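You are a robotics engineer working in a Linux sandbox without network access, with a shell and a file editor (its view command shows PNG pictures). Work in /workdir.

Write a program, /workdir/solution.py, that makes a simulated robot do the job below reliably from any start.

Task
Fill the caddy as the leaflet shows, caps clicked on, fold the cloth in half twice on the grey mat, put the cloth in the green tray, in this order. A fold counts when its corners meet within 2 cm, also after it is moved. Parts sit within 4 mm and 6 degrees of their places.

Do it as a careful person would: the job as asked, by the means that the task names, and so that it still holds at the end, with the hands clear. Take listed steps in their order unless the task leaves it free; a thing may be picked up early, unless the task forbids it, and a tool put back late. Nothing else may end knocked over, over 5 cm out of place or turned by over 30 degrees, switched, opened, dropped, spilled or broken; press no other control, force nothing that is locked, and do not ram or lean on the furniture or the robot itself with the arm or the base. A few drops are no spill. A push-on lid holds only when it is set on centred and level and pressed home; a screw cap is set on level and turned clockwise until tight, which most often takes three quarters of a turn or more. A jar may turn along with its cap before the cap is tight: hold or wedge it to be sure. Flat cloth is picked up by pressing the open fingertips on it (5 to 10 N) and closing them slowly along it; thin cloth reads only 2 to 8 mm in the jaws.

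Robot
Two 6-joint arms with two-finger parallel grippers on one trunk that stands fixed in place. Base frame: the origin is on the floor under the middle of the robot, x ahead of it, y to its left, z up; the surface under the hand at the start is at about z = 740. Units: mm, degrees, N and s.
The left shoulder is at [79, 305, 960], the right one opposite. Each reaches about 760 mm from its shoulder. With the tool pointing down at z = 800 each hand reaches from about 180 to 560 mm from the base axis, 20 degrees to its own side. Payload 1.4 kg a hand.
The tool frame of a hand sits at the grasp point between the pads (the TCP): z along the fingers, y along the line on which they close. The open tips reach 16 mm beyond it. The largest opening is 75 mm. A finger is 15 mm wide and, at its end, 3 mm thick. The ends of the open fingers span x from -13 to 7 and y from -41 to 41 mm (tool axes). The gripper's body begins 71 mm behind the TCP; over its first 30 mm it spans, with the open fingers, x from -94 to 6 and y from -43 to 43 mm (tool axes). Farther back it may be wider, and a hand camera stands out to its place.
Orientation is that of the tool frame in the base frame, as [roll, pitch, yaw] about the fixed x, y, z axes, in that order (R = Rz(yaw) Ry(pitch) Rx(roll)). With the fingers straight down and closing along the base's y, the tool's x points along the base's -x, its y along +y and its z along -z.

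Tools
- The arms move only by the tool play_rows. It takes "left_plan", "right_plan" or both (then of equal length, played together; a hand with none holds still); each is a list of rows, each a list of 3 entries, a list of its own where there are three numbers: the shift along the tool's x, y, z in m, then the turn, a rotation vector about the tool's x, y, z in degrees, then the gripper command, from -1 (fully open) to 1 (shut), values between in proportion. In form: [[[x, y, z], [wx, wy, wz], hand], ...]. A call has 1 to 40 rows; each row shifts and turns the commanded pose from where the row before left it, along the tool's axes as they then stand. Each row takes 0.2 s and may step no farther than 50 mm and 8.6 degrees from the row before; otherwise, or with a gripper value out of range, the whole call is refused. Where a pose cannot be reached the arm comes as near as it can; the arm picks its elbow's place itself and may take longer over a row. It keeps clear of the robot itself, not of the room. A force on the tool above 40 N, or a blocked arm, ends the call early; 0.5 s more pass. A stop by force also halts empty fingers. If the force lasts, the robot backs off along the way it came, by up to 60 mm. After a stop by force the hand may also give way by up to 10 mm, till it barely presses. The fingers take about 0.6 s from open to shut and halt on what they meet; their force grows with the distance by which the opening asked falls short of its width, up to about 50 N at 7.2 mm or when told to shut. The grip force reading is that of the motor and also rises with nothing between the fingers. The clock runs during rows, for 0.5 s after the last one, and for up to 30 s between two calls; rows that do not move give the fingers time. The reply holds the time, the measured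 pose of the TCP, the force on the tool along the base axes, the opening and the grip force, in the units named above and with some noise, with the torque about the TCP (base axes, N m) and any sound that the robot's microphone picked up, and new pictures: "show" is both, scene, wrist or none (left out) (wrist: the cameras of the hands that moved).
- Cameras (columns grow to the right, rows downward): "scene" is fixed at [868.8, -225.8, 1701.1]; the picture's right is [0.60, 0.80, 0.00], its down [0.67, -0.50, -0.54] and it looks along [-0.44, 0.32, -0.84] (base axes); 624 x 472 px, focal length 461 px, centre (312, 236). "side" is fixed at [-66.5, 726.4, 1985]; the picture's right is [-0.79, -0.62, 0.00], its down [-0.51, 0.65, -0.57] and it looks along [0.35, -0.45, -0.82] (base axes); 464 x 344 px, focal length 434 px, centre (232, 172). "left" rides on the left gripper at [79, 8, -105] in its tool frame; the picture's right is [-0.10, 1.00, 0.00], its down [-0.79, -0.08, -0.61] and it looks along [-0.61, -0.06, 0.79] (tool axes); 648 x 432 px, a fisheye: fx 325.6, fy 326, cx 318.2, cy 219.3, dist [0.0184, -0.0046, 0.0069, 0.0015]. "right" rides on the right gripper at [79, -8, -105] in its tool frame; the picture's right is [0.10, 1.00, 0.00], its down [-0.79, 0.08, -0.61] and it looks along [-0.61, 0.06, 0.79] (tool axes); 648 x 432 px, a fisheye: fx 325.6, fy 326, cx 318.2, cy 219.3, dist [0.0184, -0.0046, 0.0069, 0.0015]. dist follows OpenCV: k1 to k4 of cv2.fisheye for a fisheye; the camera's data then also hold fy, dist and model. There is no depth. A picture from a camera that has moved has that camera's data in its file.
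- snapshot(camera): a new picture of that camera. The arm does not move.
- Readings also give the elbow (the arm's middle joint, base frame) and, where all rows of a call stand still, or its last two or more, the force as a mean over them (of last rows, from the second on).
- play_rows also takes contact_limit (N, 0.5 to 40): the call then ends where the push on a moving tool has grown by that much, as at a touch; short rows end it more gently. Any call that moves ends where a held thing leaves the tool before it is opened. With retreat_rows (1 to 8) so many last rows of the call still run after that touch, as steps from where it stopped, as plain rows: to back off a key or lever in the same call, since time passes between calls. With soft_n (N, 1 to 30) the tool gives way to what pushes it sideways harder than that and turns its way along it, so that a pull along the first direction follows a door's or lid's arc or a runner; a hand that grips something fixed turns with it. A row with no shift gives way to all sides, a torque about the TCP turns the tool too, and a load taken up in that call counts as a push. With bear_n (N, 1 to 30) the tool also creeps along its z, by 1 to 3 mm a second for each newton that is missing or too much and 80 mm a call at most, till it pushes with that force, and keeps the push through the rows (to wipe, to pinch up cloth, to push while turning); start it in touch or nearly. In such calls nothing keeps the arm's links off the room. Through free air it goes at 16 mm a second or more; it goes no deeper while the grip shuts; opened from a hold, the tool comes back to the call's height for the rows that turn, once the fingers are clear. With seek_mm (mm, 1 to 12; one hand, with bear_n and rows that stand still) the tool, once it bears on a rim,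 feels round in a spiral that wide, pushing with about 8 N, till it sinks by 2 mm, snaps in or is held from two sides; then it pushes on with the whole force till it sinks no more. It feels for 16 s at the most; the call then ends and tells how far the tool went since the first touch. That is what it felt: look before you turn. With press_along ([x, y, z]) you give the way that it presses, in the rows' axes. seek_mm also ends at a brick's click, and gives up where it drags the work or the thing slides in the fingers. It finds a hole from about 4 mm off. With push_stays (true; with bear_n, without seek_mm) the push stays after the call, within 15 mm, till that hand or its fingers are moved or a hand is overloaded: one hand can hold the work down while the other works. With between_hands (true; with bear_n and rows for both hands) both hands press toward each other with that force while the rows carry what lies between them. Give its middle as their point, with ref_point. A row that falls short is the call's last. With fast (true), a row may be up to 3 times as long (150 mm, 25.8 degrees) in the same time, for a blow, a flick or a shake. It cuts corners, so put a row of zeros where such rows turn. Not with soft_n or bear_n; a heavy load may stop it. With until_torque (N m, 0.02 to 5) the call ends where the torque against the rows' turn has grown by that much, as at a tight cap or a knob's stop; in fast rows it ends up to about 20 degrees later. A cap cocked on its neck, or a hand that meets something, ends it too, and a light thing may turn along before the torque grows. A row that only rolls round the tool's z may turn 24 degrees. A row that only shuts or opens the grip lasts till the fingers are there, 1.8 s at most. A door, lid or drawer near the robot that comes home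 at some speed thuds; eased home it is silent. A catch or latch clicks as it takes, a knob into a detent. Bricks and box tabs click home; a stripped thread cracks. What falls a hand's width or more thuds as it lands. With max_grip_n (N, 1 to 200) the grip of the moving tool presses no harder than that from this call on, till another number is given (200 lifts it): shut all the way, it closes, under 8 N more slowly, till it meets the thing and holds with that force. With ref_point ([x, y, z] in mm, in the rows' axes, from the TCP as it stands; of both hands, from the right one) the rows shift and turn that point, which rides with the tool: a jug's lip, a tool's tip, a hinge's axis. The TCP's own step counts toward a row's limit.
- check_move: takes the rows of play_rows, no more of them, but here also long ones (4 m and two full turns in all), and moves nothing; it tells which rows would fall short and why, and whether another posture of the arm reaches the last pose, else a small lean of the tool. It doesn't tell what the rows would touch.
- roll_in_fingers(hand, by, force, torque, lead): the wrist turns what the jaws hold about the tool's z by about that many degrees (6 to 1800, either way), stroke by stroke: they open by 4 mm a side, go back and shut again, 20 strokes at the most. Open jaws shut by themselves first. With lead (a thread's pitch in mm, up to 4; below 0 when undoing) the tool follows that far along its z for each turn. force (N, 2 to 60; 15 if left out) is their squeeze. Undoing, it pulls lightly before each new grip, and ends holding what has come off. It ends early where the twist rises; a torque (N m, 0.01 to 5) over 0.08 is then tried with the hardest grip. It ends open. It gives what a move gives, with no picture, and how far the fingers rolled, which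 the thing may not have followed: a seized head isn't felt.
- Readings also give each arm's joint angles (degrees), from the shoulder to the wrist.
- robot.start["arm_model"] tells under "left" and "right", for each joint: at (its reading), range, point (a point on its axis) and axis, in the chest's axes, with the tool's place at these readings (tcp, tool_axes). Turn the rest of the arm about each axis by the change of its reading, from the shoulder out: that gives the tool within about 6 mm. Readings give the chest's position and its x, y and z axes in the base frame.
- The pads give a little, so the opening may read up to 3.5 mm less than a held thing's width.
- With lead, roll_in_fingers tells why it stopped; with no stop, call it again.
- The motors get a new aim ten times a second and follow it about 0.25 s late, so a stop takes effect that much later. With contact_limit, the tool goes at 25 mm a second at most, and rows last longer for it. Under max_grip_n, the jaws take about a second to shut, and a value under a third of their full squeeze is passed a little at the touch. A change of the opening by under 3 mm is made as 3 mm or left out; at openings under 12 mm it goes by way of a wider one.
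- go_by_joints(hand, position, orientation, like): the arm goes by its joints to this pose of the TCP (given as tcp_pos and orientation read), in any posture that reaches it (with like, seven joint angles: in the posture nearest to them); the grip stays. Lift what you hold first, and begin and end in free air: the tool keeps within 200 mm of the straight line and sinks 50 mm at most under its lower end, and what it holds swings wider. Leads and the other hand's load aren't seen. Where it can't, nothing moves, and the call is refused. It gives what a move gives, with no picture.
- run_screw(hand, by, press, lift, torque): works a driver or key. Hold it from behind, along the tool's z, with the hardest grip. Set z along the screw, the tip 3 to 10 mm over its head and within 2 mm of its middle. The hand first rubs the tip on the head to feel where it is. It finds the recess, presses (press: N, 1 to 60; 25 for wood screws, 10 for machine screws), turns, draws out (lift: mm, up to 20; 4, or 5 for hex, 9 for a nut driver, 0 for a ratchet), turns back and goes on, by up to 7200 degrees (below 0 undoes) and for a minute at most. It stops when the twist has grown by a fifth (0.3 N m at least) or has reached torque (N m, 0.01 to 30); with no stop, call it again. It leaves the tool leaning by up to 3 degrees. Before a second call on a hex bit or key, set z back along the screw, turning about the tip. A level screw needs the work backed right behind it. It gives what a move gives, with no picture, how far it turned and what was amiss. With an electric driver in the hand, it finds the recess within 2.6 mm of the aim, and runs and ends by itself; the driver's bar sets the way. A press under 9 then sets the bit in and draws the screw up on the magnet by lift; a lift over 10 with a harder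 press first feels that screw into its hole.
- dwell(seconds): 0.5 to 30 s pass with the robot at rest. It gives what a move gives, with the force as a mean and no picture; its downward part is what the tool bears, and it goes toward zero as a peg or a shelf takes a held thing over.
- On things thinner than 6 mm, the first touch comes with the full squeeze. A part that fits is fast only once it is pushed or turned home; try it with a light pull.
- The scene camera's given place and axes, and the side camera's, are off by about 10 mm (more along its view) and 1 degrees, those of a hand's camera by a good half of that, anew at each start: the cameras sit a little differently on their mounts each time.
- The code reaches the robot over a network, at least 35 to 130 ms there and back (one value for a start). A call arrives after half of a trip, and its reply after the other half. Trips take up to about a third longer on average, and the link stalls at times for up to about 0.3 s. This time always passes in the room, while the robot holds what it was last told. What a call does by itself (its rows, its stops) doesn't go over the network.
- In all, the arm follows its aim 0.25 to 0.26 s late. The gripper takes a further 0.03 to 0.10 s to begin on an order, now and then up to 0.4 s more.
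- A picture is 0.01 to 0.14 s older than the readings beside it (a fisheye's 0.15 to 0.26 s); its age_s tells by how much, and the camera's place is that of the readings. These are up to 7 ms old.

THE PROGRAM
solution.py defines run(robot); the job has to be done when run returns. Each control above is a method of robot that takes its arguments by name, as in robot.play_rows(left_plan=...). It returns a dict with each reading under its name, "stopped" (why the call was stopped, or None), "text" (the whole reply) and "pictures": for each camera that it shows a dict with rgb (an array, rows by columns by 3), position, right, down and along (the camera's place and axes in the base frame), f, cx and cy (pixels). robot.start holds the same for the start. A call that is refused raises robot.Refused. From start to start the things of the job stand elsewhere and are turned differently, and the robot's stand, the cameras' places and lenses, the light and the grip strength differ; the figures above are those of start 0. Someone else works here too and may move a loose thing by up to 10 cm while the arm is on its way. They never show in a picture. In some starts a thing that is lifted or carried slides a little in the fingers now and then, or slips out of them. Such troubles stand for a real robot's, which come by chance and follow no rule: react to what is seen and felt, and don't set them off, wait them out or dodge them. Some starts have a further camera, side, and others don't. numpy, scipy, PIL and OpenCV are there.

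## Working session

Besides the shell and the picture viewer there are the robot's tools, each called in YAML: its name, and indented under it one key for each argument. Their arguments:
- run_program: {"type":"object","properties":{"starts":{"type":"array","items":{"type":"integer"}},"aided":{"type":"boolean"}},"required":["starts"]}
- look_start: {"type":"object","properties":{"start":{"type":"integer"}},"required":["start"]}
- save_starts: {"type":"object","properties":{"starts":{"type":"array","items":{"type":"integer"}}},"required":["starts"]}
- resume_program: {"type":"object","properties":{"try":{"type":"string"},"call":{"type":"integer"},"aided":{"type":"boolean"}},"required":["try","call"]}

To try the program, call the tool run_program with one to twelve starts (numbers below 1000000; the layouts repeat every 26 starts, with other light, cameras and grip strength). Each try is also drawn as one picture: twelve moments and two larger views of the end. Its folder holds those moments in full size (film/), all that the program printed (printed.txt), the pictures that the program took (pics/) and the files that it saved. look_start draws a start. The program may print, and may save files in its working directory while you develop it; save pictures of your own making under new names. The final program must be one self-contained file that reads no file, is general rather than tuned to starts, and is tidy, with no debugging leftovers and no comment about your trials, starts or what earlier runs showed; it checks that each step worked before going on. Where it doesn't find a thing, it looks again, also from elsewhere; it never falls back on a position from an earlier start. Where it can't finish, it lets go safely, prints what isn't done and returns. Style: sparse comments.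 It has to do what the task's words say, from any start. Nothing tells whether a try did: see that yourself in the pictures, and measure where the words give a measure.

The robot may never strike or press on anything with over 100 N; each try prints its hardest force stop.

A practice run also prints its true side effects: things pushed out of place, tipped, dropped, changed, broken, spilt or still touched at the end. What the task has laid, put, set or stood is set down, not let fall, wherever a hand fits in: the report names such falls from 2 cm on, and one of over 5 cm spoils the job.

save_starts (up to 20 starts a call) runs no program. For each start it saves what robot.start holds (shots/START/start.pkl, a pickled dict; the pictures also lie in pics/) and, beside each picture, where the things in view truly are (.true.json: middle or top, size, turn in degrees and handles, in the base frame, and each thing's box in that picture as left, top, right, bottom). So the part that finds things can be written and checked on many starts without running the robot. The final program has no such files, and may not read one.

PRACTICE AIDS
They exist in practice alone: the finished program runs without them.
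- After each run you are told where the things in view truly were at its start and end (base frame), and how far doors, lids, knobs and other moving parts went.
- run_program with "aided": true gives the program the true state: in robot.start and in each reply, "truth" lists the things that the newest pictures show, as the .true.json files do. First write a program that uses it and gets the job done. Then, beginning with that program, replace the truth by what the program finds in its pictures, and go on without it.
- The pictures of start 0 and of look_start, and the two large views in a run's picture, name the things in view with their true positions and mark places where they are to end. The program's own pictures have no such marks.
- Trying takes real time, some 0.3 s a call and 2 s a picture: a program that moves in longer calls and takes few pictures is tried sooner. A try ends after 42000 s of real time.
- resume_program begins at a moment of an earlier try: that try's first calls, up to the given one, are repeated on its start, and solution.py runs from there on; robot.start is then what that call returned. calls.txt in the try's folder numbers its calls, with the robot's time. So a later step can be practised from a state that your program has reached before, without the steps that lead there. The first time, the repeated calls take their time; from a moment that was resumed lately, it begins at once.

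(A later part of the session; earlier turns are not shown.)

```bash
cd /workdir && cat src/c_arm.py src/g_motion.py dev/cdbg.py dev/cgo.py dev/rec.py
```

```text
FLEX = np.array([0., .035, .065, .13, .35, 0.])
BACKLASH = .11
STICTION = np.array([.24, .25, .2, .15, .15, .15])
STIFFNESS = np.radians([80e3, 80e3, 80e3, 10e3, 10e3, 10e3])
LINK_MASS = [0., 1.47, .98, .47, .4, .8]
OPEN = 75.


class Stuck(Exception):
    """A step that did not work."""


class Lost(Stuck):
    """A thing that is nowhere to be seen."""


class Halted(Stuck):
    """A move that ended early."""


class Slipped(Halted):
    """A thing that has left the fingers."""


def joint_axes(frames):
    return [frame[..., k] for frame, k in zip(frames, (2, 1, 1, 1, 2, 0))]


def droop(side, q):
    """Degrees by which the links hang off their motors under their own weight."""
    origins, frames, _, _ = chain(side, q)
    centres = [origins[0], (origins[1] + origins[2]) / 2, (origins[2] + origins[3]) / 2 + 20 * frames[2][..., 2],
               (origins[3] + origins[4]) / 2, origins[4] + 20 * frames[4][..., 0], origins[4] + frames[5] @ [80., 0., -10.]]
    torque = np.stack([sum(np.sum(np.cross(centres[k] - origins[j], -.00981 * LINK_MASS[k] * UP) * axis, -1)
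                           for k in range(j, 6)) for j, axis in enumerate(joint_axes(frames))], -1)
    return FLEX * torque + BACKLASH * np.tanh(torque / .05)


class Arm:
    """One arm. Its joint angles are those of the motors; its poses are true ones, as far as it is calibrated."""

    def __init__(self, side, reply):
        self.side = side
        self.offsets = np.zeros(6)
        self.mount = Pose(*MOUNT[side])
        self.base = Pose()
        self.lens = Lens(reply['pictures'][side])
        self.lead = np.zeros(6)
        self.grip = -1.
        self.held = self.hold = self.grasp = None
        self.read(reply)
        self.order = self.q.copy()

    def read(self, reply):
        self.q = inverse(self.side, *pose_of(reply, self.side))
        if not np.all(np.abs(self.q - joints_of(reply, self.side)) < 3):
            self.q = joints_of(reply, self.side)
        self.q[0] -= BACKLASH * self.lead[0]
        self.opening = reply[self.side + '_grip_width']
        self.force = np.array(reply.get(self.side + '_mean force', reply[self.side + '_ft_force']), float)

    def tool(self, q=None):
        q = self.q if q is None else q
        return self.base * Pose(*forward(self.side, q + self.offsets + droop(self.side, q)))

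    def joints(self, tool):
        local = (self.base.inv() * tool)[...]
        q = inverse(self.side, local.p, local.R) - self.offsets
        return q - droop(self.side, q - droop(self.side, q))

    def balls(self, q, opening, load=None):
        """Balls that cover the arm from the elbow on, and what it holds."""
        origins, frames, _, _ = chain(self.side, q + self.offsets)
        fore = [origins[2] + frames[2] @ [x, 0., z] for x, z in ((0, 0), (60, 55), (120, 60), (180, 60), (245, 60))]
        centres = self.base.carry(np.stack(fore + [origins[4], origins[4] + 35 * frames[4][..., 2]], -2))
        radii = np.broadcast_to(np.array([48., 38, 36, 36, 44, 44, 40])[:, None], centres.shape[:-1] + (1,))
        hand = hand_balls(self.side, opening)
        hand = hand if load is None else np.r_[hand, load]
        return np.concatenate([carry_balls(self.tool(q), hand), np.concatenate([centres, radii], -1)], -2)

    def load(self):
        return carry_balls(self.hold, self.held.shape.balls) if self.held else None

    def solids(self):
        """The arm as an obstacle for the other one."""
        balls, half = self.balls(self.q, self.opening)[-8:], self.opening / 2
        balls = np.r_[balls, [[*(balls[1, :3] + SHOULDER[self.side]) / 2, 70]]]
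        hand = [box(-97, 9, -47, 47, -103, -69), box(0, 97, -26, 26, -123, -87)]
        hand += [box(x, 7, -half - thick, half + thick, z - 18, z) for x, thick, z in ((-24, 5, 16), (-43, 12, -2), (-62, 19, -20), (-88, 27, -38), (-88, 27, -52))]
        return [Solid(Pose(centre), [0, 0, 0], pad=r) for *centre, r in balls] + [solid.at(self.tool()) for solid in hand]

    def levers(self, point, q=None):
        """Millimetres that a point of the tool moves for a degree of each joint."""
        q = self.q if q is None else q
        return ((self.tool(q + .01 * np.eye(6)) * Pose(point)).p - (self.tool(q) * Pose(point)).p).T / .01

    def line(self, goal, step=25., start=None):
        start = start or self.tool()
        n = int(max(norm(goal.p - start.p) / step, norm(turn_of(start.R.T @ goal.R)) / 5)) + 1
        return self.joints(start.toward(goal, np.arange(1, n + 1) / n))

    def sweep(self, vias, step=30.):
        """A path through joint space, in steps that rows can take."""
        path, start = [], self.q
        for via in vias:
            poses = self.tool(np.linspace(start, via, 25))
            shift = norm(np.diff(poses.p, axis=0)).max()
            swing = norm(turn_of(np.swapaxes(poses.R[:-1], 1, 2) @ poses.R[1:])).max()
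            ticks = np.linspace(0, 1, int(24 * max(shift / step, swing / 6)) + 2)
            path += list(start + np.outer(np.r_[ticks[1] / 2, ticks[1:-1], 1 - ticks[1] / 3, 1], via - start))
            start = via

    def orders(self, path):
        """Motor orders for a path: each joint is led by as much as friction keeps it back."""
        orders, last = [], self.q
        for q in path:
            moved = np.abs(q - last) > .02
            self.lead = np.where(moved, np.sign(q - last), self.lead)
            last = np.where(moved, q, last)
            orders.append(last + STICTION * self.lead)
        return np.array(orders)

    def steps(self, orders):
        poses = Pose(*forward(self.side, np.r_[[self.order], orders]))
        steps = poses[:-1].inv() * poses[1:]
        return steps.p, turn_of(steps.R)

    def rows(self, orders, grips):
        return [[(p / 1000).tolist(), w.tolist(), float(g)] for p, w, g in zip(*self.steps(orders), grips)]
PARK = {'left': np.array([10., -28., 98., 85., 0., 0.]), 'right': np.array([-25., -28., 98., 85., 0., 0.])}
EFFORT = np.array([1.5, 1.5, 1., .7, .7, .4])
ROBOT = [box(-100, 170, -430, 430, 785, 860), rod(860, 1800, 50)] + [rod(-100, 40, 62).at(Pose(p)) for p in SHOULDER.values()]


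def jaw(width):
    return float(np.clip(1 - 2 * width / OPEN, -1, 1))


def resample(values, times):
    return np.stack([np.interp(times, np.arange(len(values)), column) for column in np.transpose(values)], -1)


class Motion:
    """Moves the arms among the obstacles."""

    def __init__(self, robot):
        self.robot = robot
        self.left, self.right = self.arms = [Arm(side, robot.start) for side in ('left', 'right')]
        self.fixtures, self.things = [], []
        self.chance = np.random.default_rng(1)
        self.snaps = 0

    def other(self, arm):
        return self.right if arm is self.left else self.left

    def scenery(self, skip=()):
        return [solid for thing in self.things if thing not in skip and all(thing is not arm.held for arm in self.arms)
                for solid in thing.solids()]

    def obstacles(self, arm, skip=()):
        return self.fixtures + [solid.at(arm.base) for solid in ROBOT] + self.scenery(skip)

    def play(self, orders, grips=None, **options):
        """Sends each arm its motor orders, cut into rows that the robot accepts."""
        if not all(np.isfinite(o).all() for o in orders.values()):
            raise Stuck('a pose is out of reach')
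        sizes = [np.maximum(norm(shift) / 42, norm(swing) / 7.5) for shift, swing in (arm.steps(o) for arm, o in orders.items())]
        times = np.concatenate([k + np.arange(1, n + 1) / n for k, n in enumerate(np.max(sizes, 0).astype(int) + 1)])
        rows = {arm: resample(np.c_[np.r_[[arm.order], o], np.r_[arm.grip, [arm.grip] * len(o) if grips is None else grips]], times)
                for arm, o in orders.items()}
        for part in np.array_split(np.arange(len(times)), (len(times) + 39) // 40):
            plans = {arm.side + '_plan': arm.rows(r[part, :6], r[part, 6]) for arm, r in rows.items()}
            try:
                reply = self.robot.play_rows(**plans, **options)
            except self.robot.Refused as refusal:
                raise Stuck(str(refusal))
            self.snaps += any(line.startswith('heard') and ('snap' in line or 'click' in line) for line in reply['text'].splitlines())
            for arm, r in rows.items():
                arm.order, arm.grip = r[part[-1], :6], r[part[-1], 6]
                arm.read(reply)
            if reply['stopped'] or 'fell short' in reply['text'] or 'out of reach' in reply['text']:
                for arm in rows:
                    arm.order = arm.q.copy()
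                raise (Slipped if 'held thing' in reply['text'] else Halted)(reply['stopped'] or 'a pose was out of reach')
        return reply

    def follow(self, paths, free=True):
        """Takes the arms along paths of joint angles; in free air, what they miss corrects the next orders."""
        self.play({arm: arm.orders(path) for arm, path in paths.items()})
        for arm, path in paths.items():
            if free:
                arm.order = arm.order + .4 * np.clip(arm.q - path[-1], -1.5, 1.5)

    def glide(self, arm, goal, step=20., free=True):
        path = arm.line(goal, step)
        if slack(path).min() < -1:
            raise Stuck('a straight move is out of reach')
        self.follow({arm: path}, free)

    def nudge(self, arm, shift, point=(0., 0., 0.), rows=1, free=True):
        """Shifts a point of the tool a little, by the three strong joints, which move more finely than the wrist."""
        change = np.linalg.solve(arm.levers(point)[:, :3], shift)
        moved = np.r_[np.abs(change) > .025, [False] * 3]
        path = arm.q + np.outer(np.arange(1, rows + 1) / rows, np.r_[change, 0, 0, 0] * moved)
        self.play({arm: np.where(moved, arm.orders(path), arm.order)})
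        if free:
            arm.order = arm.order + .5 * moved * np.clip(arm.q - path[-1], -1, 1)

    def settle(self, arm, target, point=(0., 0., 0.), within=.7, tries=4):
        for _ in range(tries):
            miss = target - (arm.tool() * Pose(point)).p
            if norm(miss * [1, 1, .5]) < within:
                break
            self.nudge(arm, miss, point, int(norm(miss) / 10) + 1)

    def grip(self, arms, width, rows=3, **options):
        return self.play({arm: [arm.order] * rows for arm in arms}, [jaw(width)] * rows, **options)

    def bearing_on(self, arm, force, point):
        """Motor orders with which a point of the tool pushes with a force on what it touches."""
        give = np.degrees(force @ arm.levers(point)) / STIFFNESS
        arm.lead = np.sign(give)
        return arm.q + give + STICTION * np.tanh(give / .3)

    def look(self, arm):
        reply = self.play({arm: [arm.order]}, show='wrist')
        return View(arm, reply['pictures'][arm.side]['rgb'])

    def route(self, arm, goal, margin=25.):
        """Joint angles to pass on a free way to the goal."""
        solids, load = self.obstacles(arm) + self.other(arm).solids(), arm.load()
        ends = np.array([arm.q, goal])
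        tools = arm.tool(ends)
        near = gap(solids, arm.balls(ends, arm.opening, load), margin)

        def clear(q):
            way = norm(arm.tool(q).p[:, None] - tools.p)
            need = np.minimum((near + .2 * way).min(1), margin) - 2
            return (gap(solids, arm.balls(q, arm.opening, load), margin) >= need) & (slack(q) >= min(0, slack(ends).min()))

        nodes = [ends - [0, lift, 0, 0, 0, 0] for lift in (5, 10, 17, 25, 35)]
        nodes += [arm.joints(tools.shifted(way * d)) for d in (30, 70, 130) for way in (UP, -tools.R[..., 2], UP - tools.R[..., 2])]
        nodes += [np.c_[ends[:, 0], [PARK[arm.side][1:]] * 2]]
        nodes += [ends - [0, 12, 0, 0, 0, 0] + self.chance.normal(0, 12, (2, 6)) / EFFORT for _ in range(20)]
        nodes = np.concatenate(nodes)
        nodes = nodes[slack(nodes) > 0]
        nodes = np.r_[ends, nodes[clear(nodes)]]
        cost, passed = norm((nodes[:, None] - nodes) * EFFORT) + 4, set()
        while True:
            length, before = sparse.csgraph.dijkstra(cost, False, 1, True)
            if np.isinf(length[0]):
                raise Stuck('there is no free way for the arm')
            way = [0]
            while way[-1] != 1:
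                way.append(before[way[-1]])
            for a, b in zip(way, way[1:]):
                if (a, b) not in passed and not clear(np.linspace(nodes[a], nodes[b], int(cost[a, b] / 1.5) + 2)).all():
                    cost[a, b] = cost[b, a] = 0
                    break
                passed.add((a, b))
            else:
                return nodes[way[1:]]

    def travel(self, arm, goal):
        if np.abs(goal - arm.q).max() > 1:
            self.follow({arm: arm.sweep(self.route(arm, goal))})

    def park(self, arm):
        self.travel(arm, PARK[arm.side])
def _corners(self):
    T = self.robot.truth
    if 'cloth' not in T or 'grey mat' not in T: return None
    m = T['grey mat']['top']; C = (self.mat * flat(m[0], m[1], MAT).inv()).carry(np.array(T['cloth']['own_corners'], float))
    if not hasattr(self, 'c0'): self.c0 = int(np.argmax(C[:, 1] - C[:, 0]))
    return np.roll(C, -self.c0, 0)
def _tell(self, tag, seen=None, view=None):
    C = _corners(self); s = ''
    if view is not None: cv2.imwrite('v_%03d_%s.jpg' % (self.robot.n, tag.replace(' ', '-')), view.rgb[..., ::-1])
    if C is None: return log(tag, self.robot.n, seen)
    f = lambda c: '%4.0f,%4.0f,%3.0f|' % tuple(c); t = self.robot.truth['cloth']
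    if seen is not None: s = 'err ' + ' '.join('%.1f,%.1f' % tuple((p - C[norm(C - p).argmin()])[:2]) for p in np.atleast_2d(seen))
    elif view is not None and tag[:3] in ('nea', 'far', 'end'): s = 'UNSEEN'
    two = norm(C[0] - C[1]) < 150
    log('%-12s %3d c3 %s' % (tag, self.robot.n, f(self.mat.inv().carry(C[3:])[0])), f(C[0] - C[3]), *((f(C[1] - C[3]), f(C[2] - C[3]), 'SPREAD %.0f' % max(norm(p - q) for p, q in combinations(C, 2))) if two else (f(C[1] - C[2]), '%.0f %.0f' % (norm(C[0] - C[1]), norm(C[2] - C[3])))),
        'top %.0f' % (t['top_z'] - MAT), '%.1f %.1f' % (self.left.opening, self.right.opening), s)
def _fingers(self, arm, way):
    T = arm.tool(); f = T.carry(fingertip(T.R) + np.array([[0, 1, 0], [0, -1, 0]]) * arm.opening / 2); f = f[np.argsort(f @ way)]
    if arm.opening > 15: self._f0 = f
    else: log('     pinch', arm.side, 'tilt %.0f z %.1f %.1f -> %.1f inner slid %.1f opening %.1f' % (np.degrees(np.arccos(-T.R[2, 2])), *(self._f0[:, 2] - MAT), f[0, 2] - MAT, (f[1] - self._f0[1]) @ way, arm.opening))
Motion.tell, Motion.fingers, Motion.corners = _tell, _fingers, _corners
_K = {}
def K(name, default): return _K.get(name, default)
def pick_variant():
    V = eval(open('/workdir/tmp/variants').read()); f = '/workdir/tmp/variant'; k = int(open(f).read()); open(f, 'w').write(str(k + 1)); _K.update(V[k % len(V)]); log('VARIANT', _K)
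def run(robot):
    robot = Rec(robot); t0 = time.time()
    try:
        pick_variant()
        if robot.start['clock'] > 1: b = restore(Folder, robot); b.__dict__.setdefault('snaps', 0)
        else: b = Folder(robot); b.calibrate(); checkpoint(b, 'cal')
        if not b.things: b.furnish()
        b.fixtures[0] = box(-2000, 2000, -2000, 2000, 0, TABLE + 22); b.shot('start'); stage = getattr(b, 'stage', 0)
        for k, name in enumerate(K('steps', ['fold_once', 'fold_again'])):
            if k < stage: continue
            getattr(b, name)(); b.park(b.left); b.park(b.right); b.shot(name); b.stage = k + 1; checkpoint(b, name.replace('_', '-'))
    except Exception: print(traceback.format_exc()[-300:]); log(traceback.format_exc())
    print('calls', robot.n, 'real %.0f' % (time.time() - t0))
import pickle, time, os, traceback, glob, io
np.set_printoptions(precision=1, suppress=True, linewidth=200)
class Rec:
    def __init__(self, robot, n0=0):
        self._r = robot; self.n = n0; self.start = robot.start; self.Refused = robot.Refused
        self._f = open('log.pkl', 'wb'); self._t = open('text.txt', 'w'); self.truth = {}; self.last = robot.start
        self._save('start', {}, robot.start)
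    def _save(self, name, kw, r):
        r2 = dict(r)
        r2['pictures'] = {k: {**{a: b for a, b in v.items() if a != 'rgb'}, 'png': cv2.imencode('.png', v['rgb'])[1]} for k, v in r.get('pictures', {}).items()} if name == 'start' else list(r.get('pictures', {}))
        pickle.dump((self.n, name, kw, r2), self._f); self._f.flush()
        for t in r.get('truth') or []:
            o = self.truth.get(t['name']); self.truth[t['name']] = t; c = lambda t: np.array(t.get('centre') or t.get('top') or [0, 0, 0], float)
            if o and norm(c(t) - c(o)) > 7 and abs(c(t)[2] - c(o)[2]) < 2 and t['name'] != 'cloth' and c(t)[2] < 812: log('   JUMP', self.n, t['name'], c(o), c(t))
        extra = [l for l in r.get('text', '').split('\n') if l and not l.startswith(('left_', 'right_', 'chest', 'clock', 'left joints', 'right joints'))]
        print(self.n, name, {k: (len(v) if k.endswith('plan') else v) for k, v in kw.items()}, r.get('clock'), r.get('stopped'), extra, file=self._t, flush=True)
    def __getattr__(self, name):
        f = getattr(self._r, name)
        def g(**kw):
            self.n += 1
            r = f(**kw); self._save(name, kw, r)
            if 'clock' in r and name != 'check_move': self.last = r
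            return r
        return g
_out = []
def log(*a):
    if not _out: _out.append(open('out.txt', 'w'))
    print(*a, file=_out[0], flush=True)
Solid.pad = 0.
def _png(b): return cv2.imdecode(b, 1)
def _blank(c): return c.__new__(c)
class _P(pickle.Pickler):
    def __init__(s, f):
        super().__init__(f); s.names = {id(v): k for k, v in globals().items() if isinstance(v, (type, Shape)) and k[0] != '_' or k in ('_png', '_blank')}
    def persistent_id(s, o):
        if isinstance(o, Rec): return 'robot'
        if isinstance(o, View) : o.__dict__.pop('colour', None); o.__dict__.pop('dullness', None); o.__dict__.pop('clear', None)
        return s.names.get(id(o))
def dump(o, path):
    with open(path, 'wb') as f: _P(f).dump(o)
def undump(path, robot=None):
    class U(pickle.Unpickler):
        def persistent_load(s, k): return robot if k == 'robot' else globals()[k]
    return U(open(path, 'rb')).load()
def checkpoint(bench, tag=''):
    r = bench.robot
    dump(bench.__dict__, 'ck_%d_%s_%s.pkl' % (r.n, tag, r.last.get('clock'))); log('checkpoint', r.n, tag)
def restore(cls, robot):
    st = robot.start; best = None
    for f in sorted(glob.glob('/workdir/runs/' + open('/workdir/tmp/from').read().strip() + '*/ck_*.pkl')):
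        if abs(float(f[:-4].split('_')[-1]) - st['clock']) > 15: continue
        d = undump(f, robot)
        miss = sum(np.abs(a.q - joints_of(st, a.side)).max() for a in d['arms']) + abs(float(f[:-4].split('_')[-1]) - st['clock']) - 9 * (os.path.exists('/workdir/tmp/from') and '/' + open('/workdir/tmp/from').read().strip() in f)
        if best is None or miss <= best[0]: best = miss, f, d
    b = cls.__new__(cls); b.__dict__.update(best[2]); robot.n = int(os.path.basename(best[1]).split('_')[1]); log('restored', best[1], best[0])
    return b
```

```bash
cd /workdir && cat dev/cl.py dev/cl4.py dev/cl13.py dev/cl10.py; cat cs.sh cv.sh
```

```text
def fingertip(R):
    return np.array([.75 - 6.25 * np.clip(R[2, 0] / .1, -1, 1), 0, 16])
def touching(spot, R):
    return Pose(spot - R @ fingertip(R), R)
def tipped(R, way, lean):
    return turn(-lean * np.cross(UP, way)) @ R
def level(p, z=MAT): return np.r_[p[:2], z]
class Lab(Survey):
    def shot(self, tag, cams=('scene',)):
        for c in cams:
            r = self.robot.snapshot(camera=c); cv2.imwrite('s_%03d_%s.png' % (self.robot.n, tag), r['pictures'][c]['rgb'][..., ::-1])
        self.tell(tag)
    def tell(self, tag):
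        C = self.corners(); t = self.robot.truth['cloth']
        log(tag, ' '.join('%.0f,%.0f,%.0f' % (*c[:2], c[2] - MAT) for c in C), 'top %.0f' % (t.get('top_z') - MAT), t.get('lies_open'), 'd', ' '.join('%.0f' % norm(C[i] - C[j]) for i, j in ((0, 3), (1, 2), (0, 1), (3, 2))))
    def setup(self):
        if not self.things: self.furnish()
        self.robot.snapshot(camera='scene'); T = self.robot.truth; m = T['grey mat']['top']
        self.W = self.mat * flat(m[0], m[1], MAT).inv()
    def corners(self):
        return self.W.carry(np.array(self.robot.truth['cloth']['own_corners']))
    def peek(self, tag, arms=None):
        arms = arms or self.arms
        r = self.play({a: [a.order] for a in arms}, show='wrist')
        for a in arms: cv2.imwrite('v_%03d_%s_%s.png' % (self.robot.n, tag, a.side[0]), r['pictures'][a.side]['rgb'][..., ::-1])
        self.tell(tag); return [View(a, r['pictures'][a.side]['rgb']) for a in arms]
    def ground(self, p):
        return MAT if np.abs(self.mat.inv().carry(p[None])[0, :2]).max() < MAT_HALF + 2 else TABLE
    def scoop(self, arm, edge, way, R, h=20, out=12, force=10, rows=10, bias=1., anchor=1.):
        w = h + out; mid = edge + way * (h - out) / 2
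        zi, zo = self.ground(edge + way * h) + bias, self.ground(edge - way * out)
        R = tipped(R, way, np.degrees((zi - zo) / w)); tip = fingertip(R); spot = level(mid, (zi + zo) / 2)
        self.travel(arm, arm.joints(touching(spot + 30 * UP, R))); self.grip([arm], w)
        self.glide(arm, touching(spot + 7 * UP, R)); self.settle(arm, spot + 5 * UP, tip, 1.2)
        self.nudge(arm, -6 * UP, tip, free=False)
        self.play({arm: np.linspace(arm.order, self.bearing_on(arm, -force * UP, tip), 4)[1:]}); p0 = (arm.tool() * Pose(tip)).p
        for k in range(5):
            try:
                dq = np.r_[np.linalg.solve(arm.levers(tip)[:, :3], way * anchor * arm.opening / 2), 0, 0, 0]; n = max(int(rows * arm.opening / w), 1); t = np.r_[np.arange(1, n + 1) / n, 1, 1]
                o = arm.order if k == 0 else self.bearing_on(arm, -force * UP, tip); g0 = jaw(arm.opening)
                self.play({arm: o + np.outer(t, dq)}, g0 + t * (1 - g0)); break
            except Halted as e: log('halt', arm.opening)
        self.play({arm: np.linspace(arm.order, arm.q, 4)[1:]}); arm.lead[:] = 0
        log(arm.side, 'pinch z %.1f' % p0[2], 'slid %.1f' % (((arm.tool() * Pose(tip)).p - p0) @ way), 'opening', arm.opening)
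        return arm.opening > 1.
    def carry(self, goals, step=15):
        n = int(max(max(norm(g.p - a.tool().p) / step, norm(turn_of(a.tool().R.T @ g.R)) / 4) for a, g in goals.items())) + 1
        paths = {a: a.joints(a.tool().toward(g, np.arange(1, n + 1) / n)) for a, g in goals.items()}
        if min(slack(p).min() for p in paths.values()) < 0: log('SLACK', [slack(p).min() for p in paths.values()])
        try: self.follow(paths)
        except Halted as e: log('halt', e); self.follow({a: p[-1:] for a, p in paths.items()})
    def reach(self, arm, spot, R, way, leans=range(0, 70, 3), room=3):
        for lean in leans:
            T = touching(spot, tipped(R, way, lean))
            if slack(arm.joints(T)) > room: return T
        raise Stuck('no reach')
    def rel(self, tag, way, idx):
        C = self.corners()
        for a, i in idx.items():
            d = C[i] - (a.tool() * Pose(fingertip(a.tool().R))).p; log('  ', tag, a.side, 'corner-tip', np.array([d @ way, d @ np.cross(UP, way), d[2]]), a.opening)
    def follow(self, paths, free=True):
        for k in range(4):
            try: return super().follow(paths, free)
            except Halted as e:
                if 'held thing' not in str(e): raise
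                log('lost'); paths = {a: p[norm(p - a.q).argmin():] for a, p in paths.items()}; n = min(map(len, paths.values())); paths = {a: p[-n:] for a, p in paths.items()}
def variant(V):
    f = '/workdir/tmp/variant'; k = int(open(f).read()); open(f, 'w').write(str(k + 1)); log('VARIANT', k); return V[k % len(V)]
def run(robot):
    robot = Rec(robot); b = restore(Lab, robot)
    try:
        P = variant([dict(h=20, cv=10, short=14, F=10)])
        b.setup(); NL, NR, FR, FL = [level(c) for c in b.corners()]; b.tell('start')
        u = unit(FL + FR - NL - NR); v = np.cross(UP, u); L = 306
        R = {b.left: aim(bearing(u) - 90, 8), b.right: aim(bearing(u) + 90, 8)}; sg = {b.left: 1, b.right: -1}; src = {b.left: NL, b.right: NR}
        for a in b.arms:
            for k in range(3):
                c = level(b.corners()[int(a is b.right)])
                if b.scoop(a, c - sg[a] * v * P['cv'], u, R[a], P['h'] + 6 * k, 12, P['F']): break
                b.glide(a, a.tool().shifted(25 * UP)); b.peek('miss', [a])
        b.carry({a: a.tool().shifted(40 * UP + 20 * u) for a in b.arms}); b.peek('lift'); b.rel('lift', u, {b.left: 0, b.right: 1})
        u0 = b.mat.R[:, 0]; v0 = b.mat.R[:, 1]; far = b.on_mat(-20, 0); R = {b.left: aim(bearing(u0) - 90, 8), b.right: aim(bearing(u0) + 90, 8)}
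        half = norm(b.left.tool().p - b.right.tool().p) / 2 - 4
        hold = far - 200 * u0 + 185 * UP
        for k in range(3):
            b.carry({a: b.reach(a, hold + sg[a] * v0 * half, R[a], u0) for a in b.arms}); b.peek('drag')
            NL, NR, FR, FL = [level(c) for c in b.corners()]; ex = ((FL + FR) / 2 - far) @ u0
            if ex < 15: break
            hold = hold - ex * u0
        b.shot('dragged'); v = unit(FL - FR); u = np.cross(v, UP); dst = {b.left: FL - v * P['cv'], b.right: FR + v * P['cv']}
        R = {b.left: aim(bearing(u) - 90, 8), b.right: aim(bearing(u) + 90, 8)}
        for back, up in ((150, 130), (80, 62), (P['short'], 7)):
            G = {a: b.reach(a, dst[a] - back * u + up * UP, R[a], u) for a in b.arms}; b.carry(G)
        log('lean', [np.degrees(np.arcsin(g.R[:, 2] @ u)) for g in G.values()]); b.peek('laid'); b.rel('laid', u, {b.left: 0, b.right: 1})
        b.grip(b.arms, 30); b.peek('open')
        b.carry({a: a.tool().shifted(50 * UP) for a in b.arms}); b.peek('up')
        b.park(b.left); b.park(b.right); b.shot('end'); checkpoint(b, 'fold1')
    except Exception: print(traceback.format_exc()[-600:])
def scoop2(b, arm, edge, way, R, h=55, out=10, force=8, side=2., lean=3., mode='ramp', n=8, gain=1.):
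    w = h + out; R = tipped(R, way, lean); tip = fingertip(R); spot = level(edge + way * (h - out) / 2, MAT + w / 2 * np.radians(lean))
    b.travel(arm, arm.joints(touching(spot + 45 * UP, R))); b.grip([arm], w, max_grip_n=200)
    b.glide(arm, touching(spot + 13 * UP, R)); b.settle(arm, spot + 11 * UP, tip, 1.2)
    b.nudge(arm, -11 * UP, tip, free=False); tr = []; halt = ''
    def rec():
        f = b.fingers(arm, way); tr.append('%.0f/%.1f %.0f/%.1f' % ((f[0] - edge) @ way, f[0, 2], (f[1] - edge) @ way, f[1, 2]))
    if mode != 'bear': b.play({arm: np.linspace(arm.order, b.bearing_on(arm, -force * UP + side * way, tip), 4)[1:]})
    rec(); dq = np.r_[np.linalg.solve(arm.levers(tip)[:, :3], way * w / 2 * gain), 0, 0, 0]; t = np.arange(1, n + 1) / n; g = arm.grip + t * (1 - arm.grip)
    try:
        if mode == 'ramp':
            tl = np.r_[np.arange(1, n + 1) / n, 1]; b.play({arm: arm.order + np.outer(tl, dq)}, np.r_[arm.grip, g])
        if mode == 'one': b.play({arm: [arm.order + dq]}, [1.])
        if mode == 'bear':
            b.play({arm: arm.order + np.outer(np.r_[0, 0, 0, 0, t, 1], dq)}, np.r_[[arm.grip] * 5, g], bear_n=force, press_along=(-arm.tool().R[2]).round(4).tolist())
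    except Stuck as e: halt = str(e)[:60]
    rec(); o = arm.opening
    if mode == 'bear':
        p, Rm = pose_of(b.robot.last, arm.side); r = b.robot.go_by_joints(hand=arm.side, position=(p + 12 * UP).tolist(), orientation=b.robot.last[arm.side + '_orientation']); arm.read(r); arm.order = inverse(arm.side, p + 12 * UP, Rm)
    else: b.play({arm: np.linspace(arm.order, arm.q, 4)[1:]})
    arm.lead[:] = 0; log('  ', tr, halt, 'opening', o, arm.opening); return arm.opening > 1
def run(robot):
    robot = Rec(robot); b = restore(Lab2, robot); b.snaps = 0; a = b.right
    try:
        b.setup(); C = b.corners(); v = unit(level(C[3] + C[0] - C[1] - C[2], 0)); u = np.cross(v, UP); x, y, _ = b.mat.p
        for k, P in enumerate(variant(eval(open('/workdir/tmp/variants').read()))):
            log(P); P = dict(P); dv, end, pitch = P.pop('dv'), P.pop('end'), P.pop('pitch')
            M = level(b.corners().mean(0)) + dv * v; V = [b.gaze(a, M - 70 * u, 30, 70, 260, 'x')]
            O = cloth_outline(V, Map(x - 260, x + 260, y - 260, y + 260, 2), MAT + 4); d = np.c_[O, 0 * O[:, 0] + MAT] - M; mid = np.abs(d @ v) < 12
            edge = M + u * end * (end * d[mid] @ u).max(); R = aim(bearing(v), pitch)
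            ok = scoop2(b, a, edge, -end * u, R, **P); T = a.tool()
            if ok:
                b.carry({a: T.shifted(25 * UP)}); b.peek('up%d' % k, [a]); log('   held', a.opening); b.carry({a: T.shifted(end * u * 20 + 4 * UP)})
            b.grip([a], 40); b.carry({a: a.tool().shifted(50 * UP)})
        b.park(a); b.shot('end')
    except Exception: print(traceback.format_exc()[-300:])
def run(robot):
    robot = Rec(robot); b = restore(Lab2, robot)
    try:
        P = {**dict(h=45, out=12, force=5, side=1, up=70, back=130), **variant(eval(open('/workdir/tmp/variants').read()))}
        b.setup(); a = b.right; b.tell('start')
        V = b.tour(b.left, b.corners().mean(0) - [70, 70, 0], 2, 60); b.park(b.left); x, y, _ = b.mat.p
        O = cloth_outline(V, Map(x - 260, x + 260, y - 260, y + 260, 2), MAT + 8); Q = corners_of(O); log('quad', Q.round().tolist())
        Q = Q[np.argsort(Q[:, 1])]; F = level(Q[:2].mean(0)); v = unit(level(Q[0] - Q[1], 0)); v *= np.sign(v[0]); u = np.cross(UP, v)
        R = aim(bearing(v), 0); b.scoop(a, F, u, R, P['h'], P['out'], P['force'], P['side'], 4.); p = b.tip(a); b.peek('grip', [a])
        tv = b.tray.pose.R[:, np.abs(b.tray.pose.R[0, :2]).argmax()]; tv = tv * np.sign(tv[0]); tu = np.cross(UP, tv); c = level(b.tray.pose.p, 744) - 8 * tv; R2 = aim(bearing(tv), 0)
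        end = c - 50 * tu
        for k, (spot, Rk) in enumerate(((p + 30 * UP - 5 * u, R), (p + P['up'] * UP - 60 * u, R), (end + P['back'] * tu + (P['up'] + 10) * UP, R2), (end + 50 * tu + 60 * UP, R2), (end + 14 * UP, R2))):
            b.carry({a: b.reach(a, spot, Rk, tu)})
            if k in (1, 2, 4): b.shot('k%d' % k); log(b.tilt, b.tip(a), a.opening)
        b.grip([a], 40); b.tell('open'); b.carry({a: b.reach(a, b.tip(a) + 60 * UP, R2, tu)}); b.peek('up', [a]); b.park(a); b.shot('end')
    except Exception: print(traceback.format_exc()[-300:])
#!/bin/bash
# cs.sh RUN [pattern] : compact cloth log
for d in runs/$1_start*; do echo "== $d"; grep -av "^check\|^restored\|^  File\|^    [a-z~^]\|^Trace\|^   *[~^]" $d/out.txt | grep -a "${2:-.}" | cut -c1-150 | sed 's/np.float64//g; s/ c3 [^|]*|//; s/  */ /g' | awk '{ if ($1=="far"||$1=="near"||$1=="end"||$1=="flat") {i=index($0,"err"); print $1,(i?substr($0,i+4):"UNSEEN")} else print }' | tr '\n' '~' | sed 's/~far/ far/g; s/~ pinch/ pinch/g; s/~ sides/ sides/g; s/~ pleats/ pleats/; s/~near/ near/g; s/~flat/ flat/' | tr '~' '\n'; done
#!/bin/bash
# cv.sh cols globs... : montage of scene crops (round the cloth) and wrist pictures
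python3 - "$@" <<'PY'
import glob,cv2,sys,numpy as np
from mont import mont
F=[f for g in sys.argv[2:] for f in sorted(glob.glob('runs/'+g),key=lambda f:(f.split('/')[1],f.split('/')[-1][2:]))];ims=[]
for f in F:
    im=cv2.imread(f)
    if '/s_' in f:
        b,g,r=np.moveaxis(im.astype(float),-1,0);n,_,st,c=cv2.connectedComponentsWithStats(np.uint8((b>1.5*r)&(b>1.1*g)&(b>40)));k=1+st[1:,4].argmax() if n>1 else 0;w=int(max(st[k,2],st[k,3],90)*.7)
        x,y=int(st[k,0]+st[k,2]/2),int(st[k,1]+st[k,3]/2);im=cv2.resize(cv2.copyMakeBorder(im,w,w,w,w,0)[y:y+2*w,x:x+2*w],(300,300),interpolation=cv2.INTER_CUBIC)
    else: im=cv2.resize(im[0:400,124:524],(300,300))
    ims.append(np.uint8(255*(im/255.)**.8))
mont(ims,int(sys.argv[1]),'tmp/a.png',1,[f[5:8]+'.'+f.split('/')[1].split('start')[1]+f.split('/')[-1][1:-4] for f in F])
PY
```

```bash
cd /workdir && grep -a "pinch\|pleats" runs/05[78]_start*/out.txt | sed 's/runs.//; s/out.txt: *//' | cut -c1-110; ls runs/058_start18 | head -60
```

```text
057_start12/pinch left tilt 21 z -0.2 0.7 -> 0.8 inner slid -8.7 opening 1.2
057_start12/pinch right tilt 9 z -1.9 -0.9 -> -0.7 inner slid -8.2 opening 1.2
057_start12/pinch left tilt 31 z -1.7 2.0 -> 0.9 inner slid -0.6 opening 2.0
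057_start20/pinch left tilt 13 z -0.9 0.6 -> 0.2 inner slid 2.4 opening 0.0
057_start20/pinch left tilt 10 z -0.1 1.8 -> 1.5 inner slid -0.4 opening 1.7
057_start20/pinch right tilt 10 z -0.1 1.1 -> 0.1 inner slid -13.5 opening 0.0
057_start20/pinch right tilt 10 z -0.0 1.0 -> 0.4 inner slid -9.3 opening 0.0
057_start20/pinch right tilt 9 z -0.1 1.1 -> 0.0 inner slid -11.8 opening 2.6
057_start20/pinch right tilt 5 z -3.4 1.5 -> 0.1 inner slid 1.6 opening 2.9
057_start3/pinch left tilt 8 z -2.2 1.0 -> 3.7 inner slid -2.4 opening 1.7
057_start3/pinch right tilt 8 z -0.2 0.5 -> 3.8 inner slid -1.5 opening 1.7
057_start3/pinch right tilt 3 z -1.4 1.4 -> 0.8 inner slid -2.9 opening 2.8
058_start14/pinch left tilt 9 z -0.7 0.4 -> 0.5 inner slid -4.7 opening 0.0
058_start14/pinch left tilt 10 z -0.8 0.3 -> 0.1 inner slid -2.8 opening 1.7
058_start14/pinch right tilt 9 z -0.8 0.4 -> 0.4 inner slid -8.8 opening 0.0
058_start14/pinch right tilt 9 z -0.2 0.4 -> 0.3 inner slid -5.8 opening 0.0
058_start14/pinch right tilt 9 z -0.6 0.2 -> 0.1 inner slid -9.4 opening 0.0
058_start14/pinch right tilt 10 z -0.3 0.4 -> 0.3 inner slid 2.2 opening 2.0
058_start14/pleats [22.4 33.2]
058_start14/pinch right tilt 4 z -3.0 1.8 -> 1.5 inner slid -4.6 opening 1.8
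058_start18/pinch left tilt 9 z -1.1 0.2 -> 0.4 inner slid -2.5 opening 0.0
058_start18/pinch left tilt 10 z -1.3 -0.3 -> -0.1 inner slid -1.1 opening 2.2
058_start18/pinch right tilt 10 z -1.4 -0.3 -> -0.6 inner slid -5.9 opening 0.0
058_start18/pinch right tilt 9 z -1.5 -0.7 -> -0.7 inner slid -5.7 opening 0.0
058_start18/pinch right tilt 9 z -1.7 -0.7 -> -0.5 inner slid -11.2 opening 0.0
058_start18/pinch right tilt 11 z -1.7 -0.6 -> -0.8 inner slid 5.8 opening 1.9
058_start18/pleats [22.8 39.4]
058_start18/pinch right tilt 3 z -1.4 1.2 -> -0.2 inner slid -1.3 opening 2.2
058_start3/pinch left tilt 10 z -3.0 0.2 -> 6.0 inner slid -1.9 opening 1.7
058_start3/pinch right tilt 10 z 0.2 0.7 -> 0.1 inner slid -4.7 opening 0.0
058_start3/pinch right tilt 9 z 0.0 0.5 -> 0.7 inner slid 1.4 opening 1.7
058_start3/pleats [19.2 24.5]
058_start3/pinch right tilt 4 z -1.6 1.2 -> 0.7 inner slid 1.5 opening 2.5
058_start5/pinch left tilt 12 z -2.1 1.2 -> 3.3 inner slid 2.2 opening 1.6
058_start5/pinch right tilt 9 z 1.0 1.0 -> 1.1 inner slid -3.7 opening 0.0
058_start5/pinch right tilt 9 z 1.2 1.4 -> 1.1 inner slid -9.6 opening 0.0
058_start5/pinch right tilt 8 z 0.7 0.9 -> 1.1 inner slid -9.4 opening 0.0
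058_start5/pinch right tilt 9 z 0.8 1.0 -> 1.4 inner slid -2.8 opening 1.4
058_start5/pleats [23.  28.3]
058_start5/pinch right tilt 1 z -1.2 2.0 -> -0.8 inner slid -11.9 opening 0.0
c_080_quad.jpg
c_083_quad.jpg
calls.txt
ck_158_fold-once_282.8.pkl
ck_208_fold-again_370.8.pkl
ck_76_cal_140.9.pkl
film
film.png
log.pkl
out.txt
pics
printed.txt
s_077_start.png
s_158_fold_once.png
s_208_fold_again.png
solution.py
states.pkl
text.txt
v_086_near-left.jpg
v_096_near-left.jpg
v_107_near-right.jpg
v_116_near-right.jpg
v_127_near-right.jpg
v_137_near-right.jpg
v_145_far-left.jpg
v_146_far-right.jpg
v_149_far-left.jpg
v_150_far-right.jpg
v_171_end.jpg
v_181_scooped-0.08.jpg
v_190_combed.jpg
v_206_ironed-by-left.jpg
```

```bash
cd /workdir && python3 - <<'E'
import cv2,glob,numpy as np
from mont import mont
F=['runs/058_start18/v_107_near-right.jpg','runs/058_start18/v_116_near-right.jpg','runs/058_start18/v_137_near-right.jpg','runs/058_start18/v_149_far-left.jpg','runs/058_start18/v_150_far-right.jpg']+sorted(glob.glob('runs/058_start3/v_*far*'))[-2:]+sorted(glob.glob('runs/058_start14/v_*far*'))[-2:]
ims=[cv2.resize(np.uint8(255*(cv2.imread(f)[130:330,218:418]/255.)**.7),(400,400),interpolation=cv2.INTER_CUBIC) for f in F]
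mont(ims,3,'tmp/a.png',1,[f[5:] for f in F])
E
```

```text
(no output)
```

View /workdir/tmp/a.png

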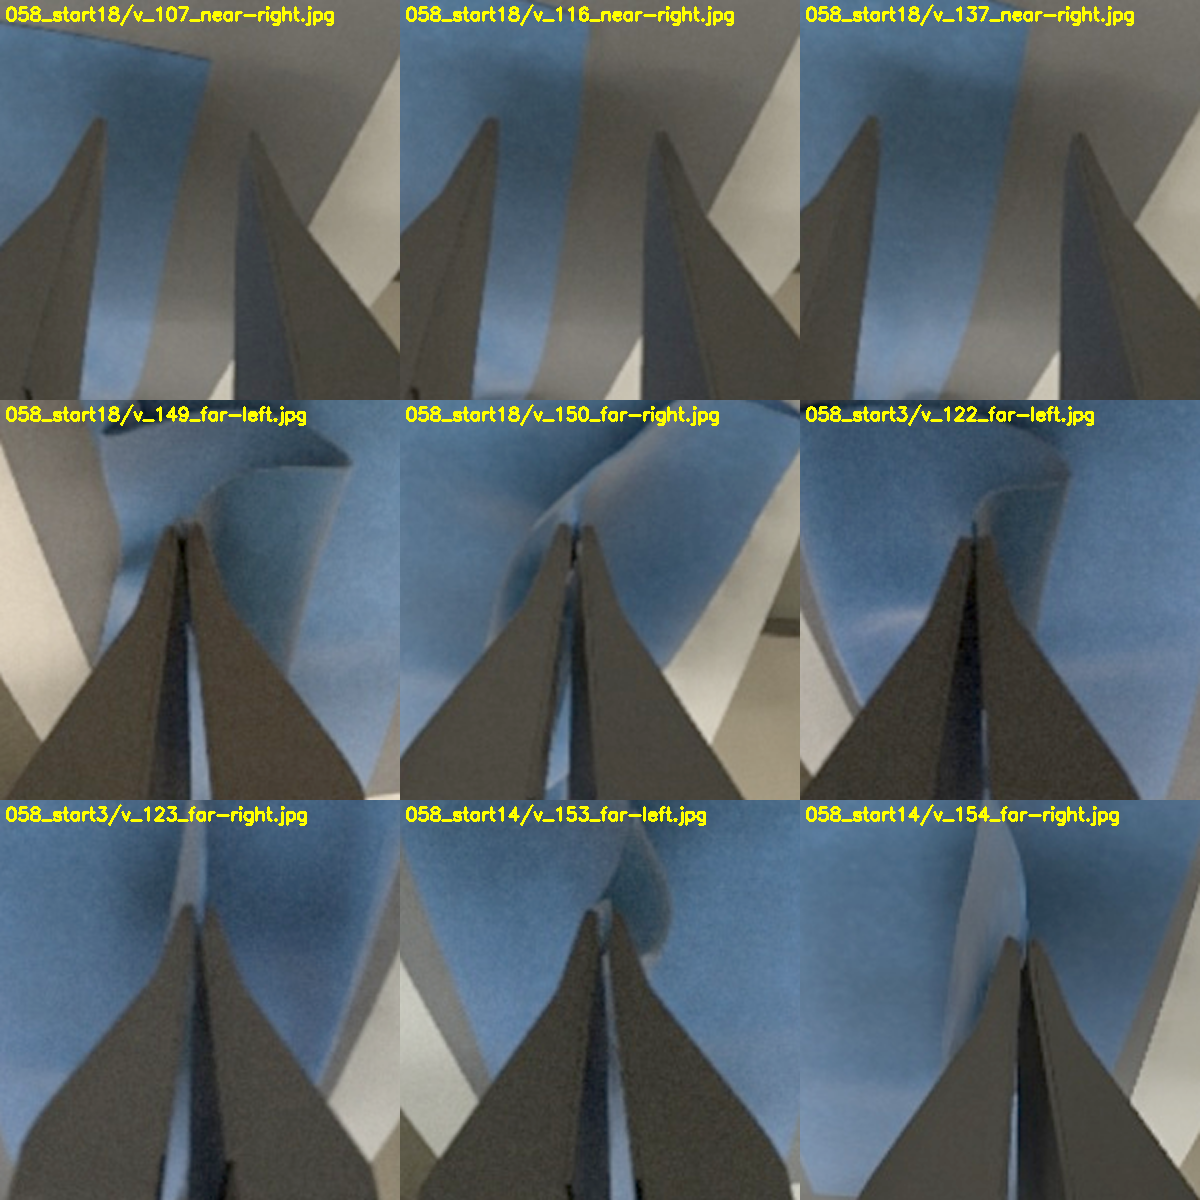

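```bash
cd /workdir && python3 - <<'E'
import pickle
f=open('runs/058_start3/log.pkl','rb');L=[]
while True:
    try:L.append(pickle.load(f))
    except EOFError:break
seen=[]
for n,name,kw,r in L:
    for t in r.get('truth') or []:
        if t['name']=='cloth': seen.append((n,t))
for n,t in (seen[0],[s for s in seen if s[0]<=131][-1],seen[-1]): print(n,t)
print([t for t in L[0][3]['truth'] if 'tray' in t['name'] or 'mat' in t['name']])
E
python3 t31.py 2>/dev/null | head -30
```

```text
0 {'name': 'cloth', 'centre': [473.0, -29.0, 744.0], 'corners': [[598.0, 139.0, 743.0], [293.0, 92.0, 743.0], [351.0, -208.0, 743.0], [652.0, -145.0, 743.0]], 'top_z': 758.0, 'own_corners': [[293.0, 92.0, 743.0], [351.0, -208.0, 743.0], [652.0, -145.0, 743.0], [598.0, 139.0, 743.0]], 'lies_open': 0.99}
131 {'name': 'cloth', 'centre': [390.0, -28.0, 745.0], 'corners': [[459.0, 127.0, 743.0], [319.0, 122.0, 761.0], [312.0, -183.0, 745.0], [466.0, -182.0, 743.0]], 'top_z': 761.0, 'own_corners': [[462.0, 118.0, 746.0], [462.0, -163.0, 745.0], [466.0, -182.0, 743.0], [459.0, 127.0, 743.0]], 'lies_open': 0.51}
172 {'name': 'cloth', 'centre': [390.0, 47.0, 747.0], 'corners': [[459.0, 126.0, 743.0], [312.0, 122.0, 755.0], [312.0, -31.0, 743.0], [464.0, -28.0, 743.0]], 'top_z': 769.0, 'own_corners': [[461.0, 123.0, 745.0], [442.0, 125.0, 746.0], [447.0, 111.0, 748.0], [459.0, 126.0, 743.0]], 'lies_open': 0.27}
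[{'name': 'grey mat', 'top': [484.0, -5.0, 742.0], 'size': [380.0, 380.0], 'yaw': -90.0}, {'name': 'tray', 'top': [680.0, -327.0, 744.0], 'size': [197.0, 197.0], 'yaw': -90.0}]
 0 mat 484   45 cloth -38 -10 yaw   8 tray 589 -276 (105 -321) yaw  -2 caddy nearest  116 170  lay dist R 569 L 507
 1 mat 584 -255 cloth  30  -0 yaw  12 tray 654 -588 ( 70 -333) yaw   6 caddy nearest   21 273  lay dist R 502 L 794
 2 mat 484   -5 cloth -12 -32 yaw   7 tray 602 -321 (118 -316) yaw -13 caddy nearest  130 195  lay dist R 533 L 540
 3 mat 484   -5 cloth -10 -26 yaw  12 tray 680 -327 (196 -322) yaw   0 caddy nearest   -8 190  lay dist R 533 L 540
 4 mat 484   45 cloth  28   8 yaw   8 tray 662 -274 (178 -319) yaw   2 caddy nearest  138 202  lay dist R 569 L 507
 5 mat 434 -105 cloth -18  12 yaw   8 tray 625 -400 (191 -295) yaw   5 caddy nearest  132 171  lay dist R 430 L 584
 6 mat 434   -5 cloth -24   9 yaw   8 tray 505 -336 ( 71 -331) yaw  -5 caddy nearest  158 230  lay dist R 498 L 506
 7 mat 484  -55 cloth  16 -22 yaw   7 tray 533 -362 ( 49 -307) yaw   7 caddy nearest  163 203  lay dist R 501 L 576
 8 mat 484   45 cloth  25   2 yaw  -1 tray 582 -289 ( 98 -334) yaw   1 caddy nearest  -20 228  lay dist R 569 L 507
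 9 mat 484   -5 cloth -25 -11 yaw   2 tray 659 -333 (175 -328) yaw  -9 caddy nearest  105 224  lay dist R 533 L 540
10 mat 484   -5 cloth  34   2 yaw   9 tray 676 -319 (192 -314) yaw  14 caddy nearest    6 207  lay dist R 533 L 540
11 mat 484   -5 cloth -26   5 yaw   1 tray 663 -322 (179 -317) yaw  -7 caddy nearest    5 215  lay dist R 533 L 540
12 mat 534   95 cloth   0  -2 yaw   8 tray 695 -223 (161 -318) yaw -17 caddy nearest  121 208  lay dist R 639 L 518
13 mat 484   45 cloth -13 -34 yaw   7 tray 588 -255 (104 -300) yaw  -1 caddy nearest    5 215  lay dist R 569 L 507
14 mat 484  -55 cloth  36 -25 yaw   3 tray 715 -398 (231 -343) yaw  -2 caddy nearest   -6 259  lay dist R 501 L 576
15 mat 484  -55 cloth -34 -34 yaw   6 tray 641 -386 (157 -331) yaw   1 caddy nearest   70 169  lay dist R 501 L 576
16 mat 434 -105 cloth  30  -5 yaw  13 tray 643 -401 (209 -296) yaw  13 caddy nearest  -23 224  lay dist R 430 L 584
17 mat 484  -55 cloth  38 -15 yaw  14 tray 549 -382 ( 65 -327) yaw   4 caddy nearest  101 197  lay dist R 501 L 576
18 mat 584   -5 cloth   0  -2 yaw   8 tray 759 -339 (175 -334) yaw  -6 caddy nearest   19 208  lay dist R 610 L 616
19 mat 484   -5 cloth  24 -22 yaw  15 tray 647 -322 (163 -317) yaw   8 caddy nearest   43 267  lay dist R 533 L 540
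20 mat 434  -55 cloth -37 -12 yaw  13 tray 592 -380 (158 -325) yaw -12 caddy nearest    2 216  lay dist R 463 L 544
21 mat 484  -55 cloth  40 -27 yaw   7 tray 708 -372 (224 -317) yaw   4 caddy nearest   83 221  lay dist R 501 L 576
22 mat 534 -105 cloth  48  18 yaw   9 tray 609 -443 ( 75 -338) yaw  -1 caddy nearest    5 215  lay dist R 513 L 647
23 mat 484 -105 cloth -44 -17 yaw   8 tray 595 -416 (111 -311) yaw  -8 caddy nearest  104 198  lay dist R 471 L 614
24 mat 434 -105 cloth  47 -26 yaw   6 tray 644 -424 (210 -319) yaw -15 caddy nearest   88 217  lay dist R 430 L 584
25 mat 484  -55 cloth   2  29 yaw   9 tray 612 -365 (128 -310) yaw   4 caddy nearest   92 199  lay dist R 501 L 576
```

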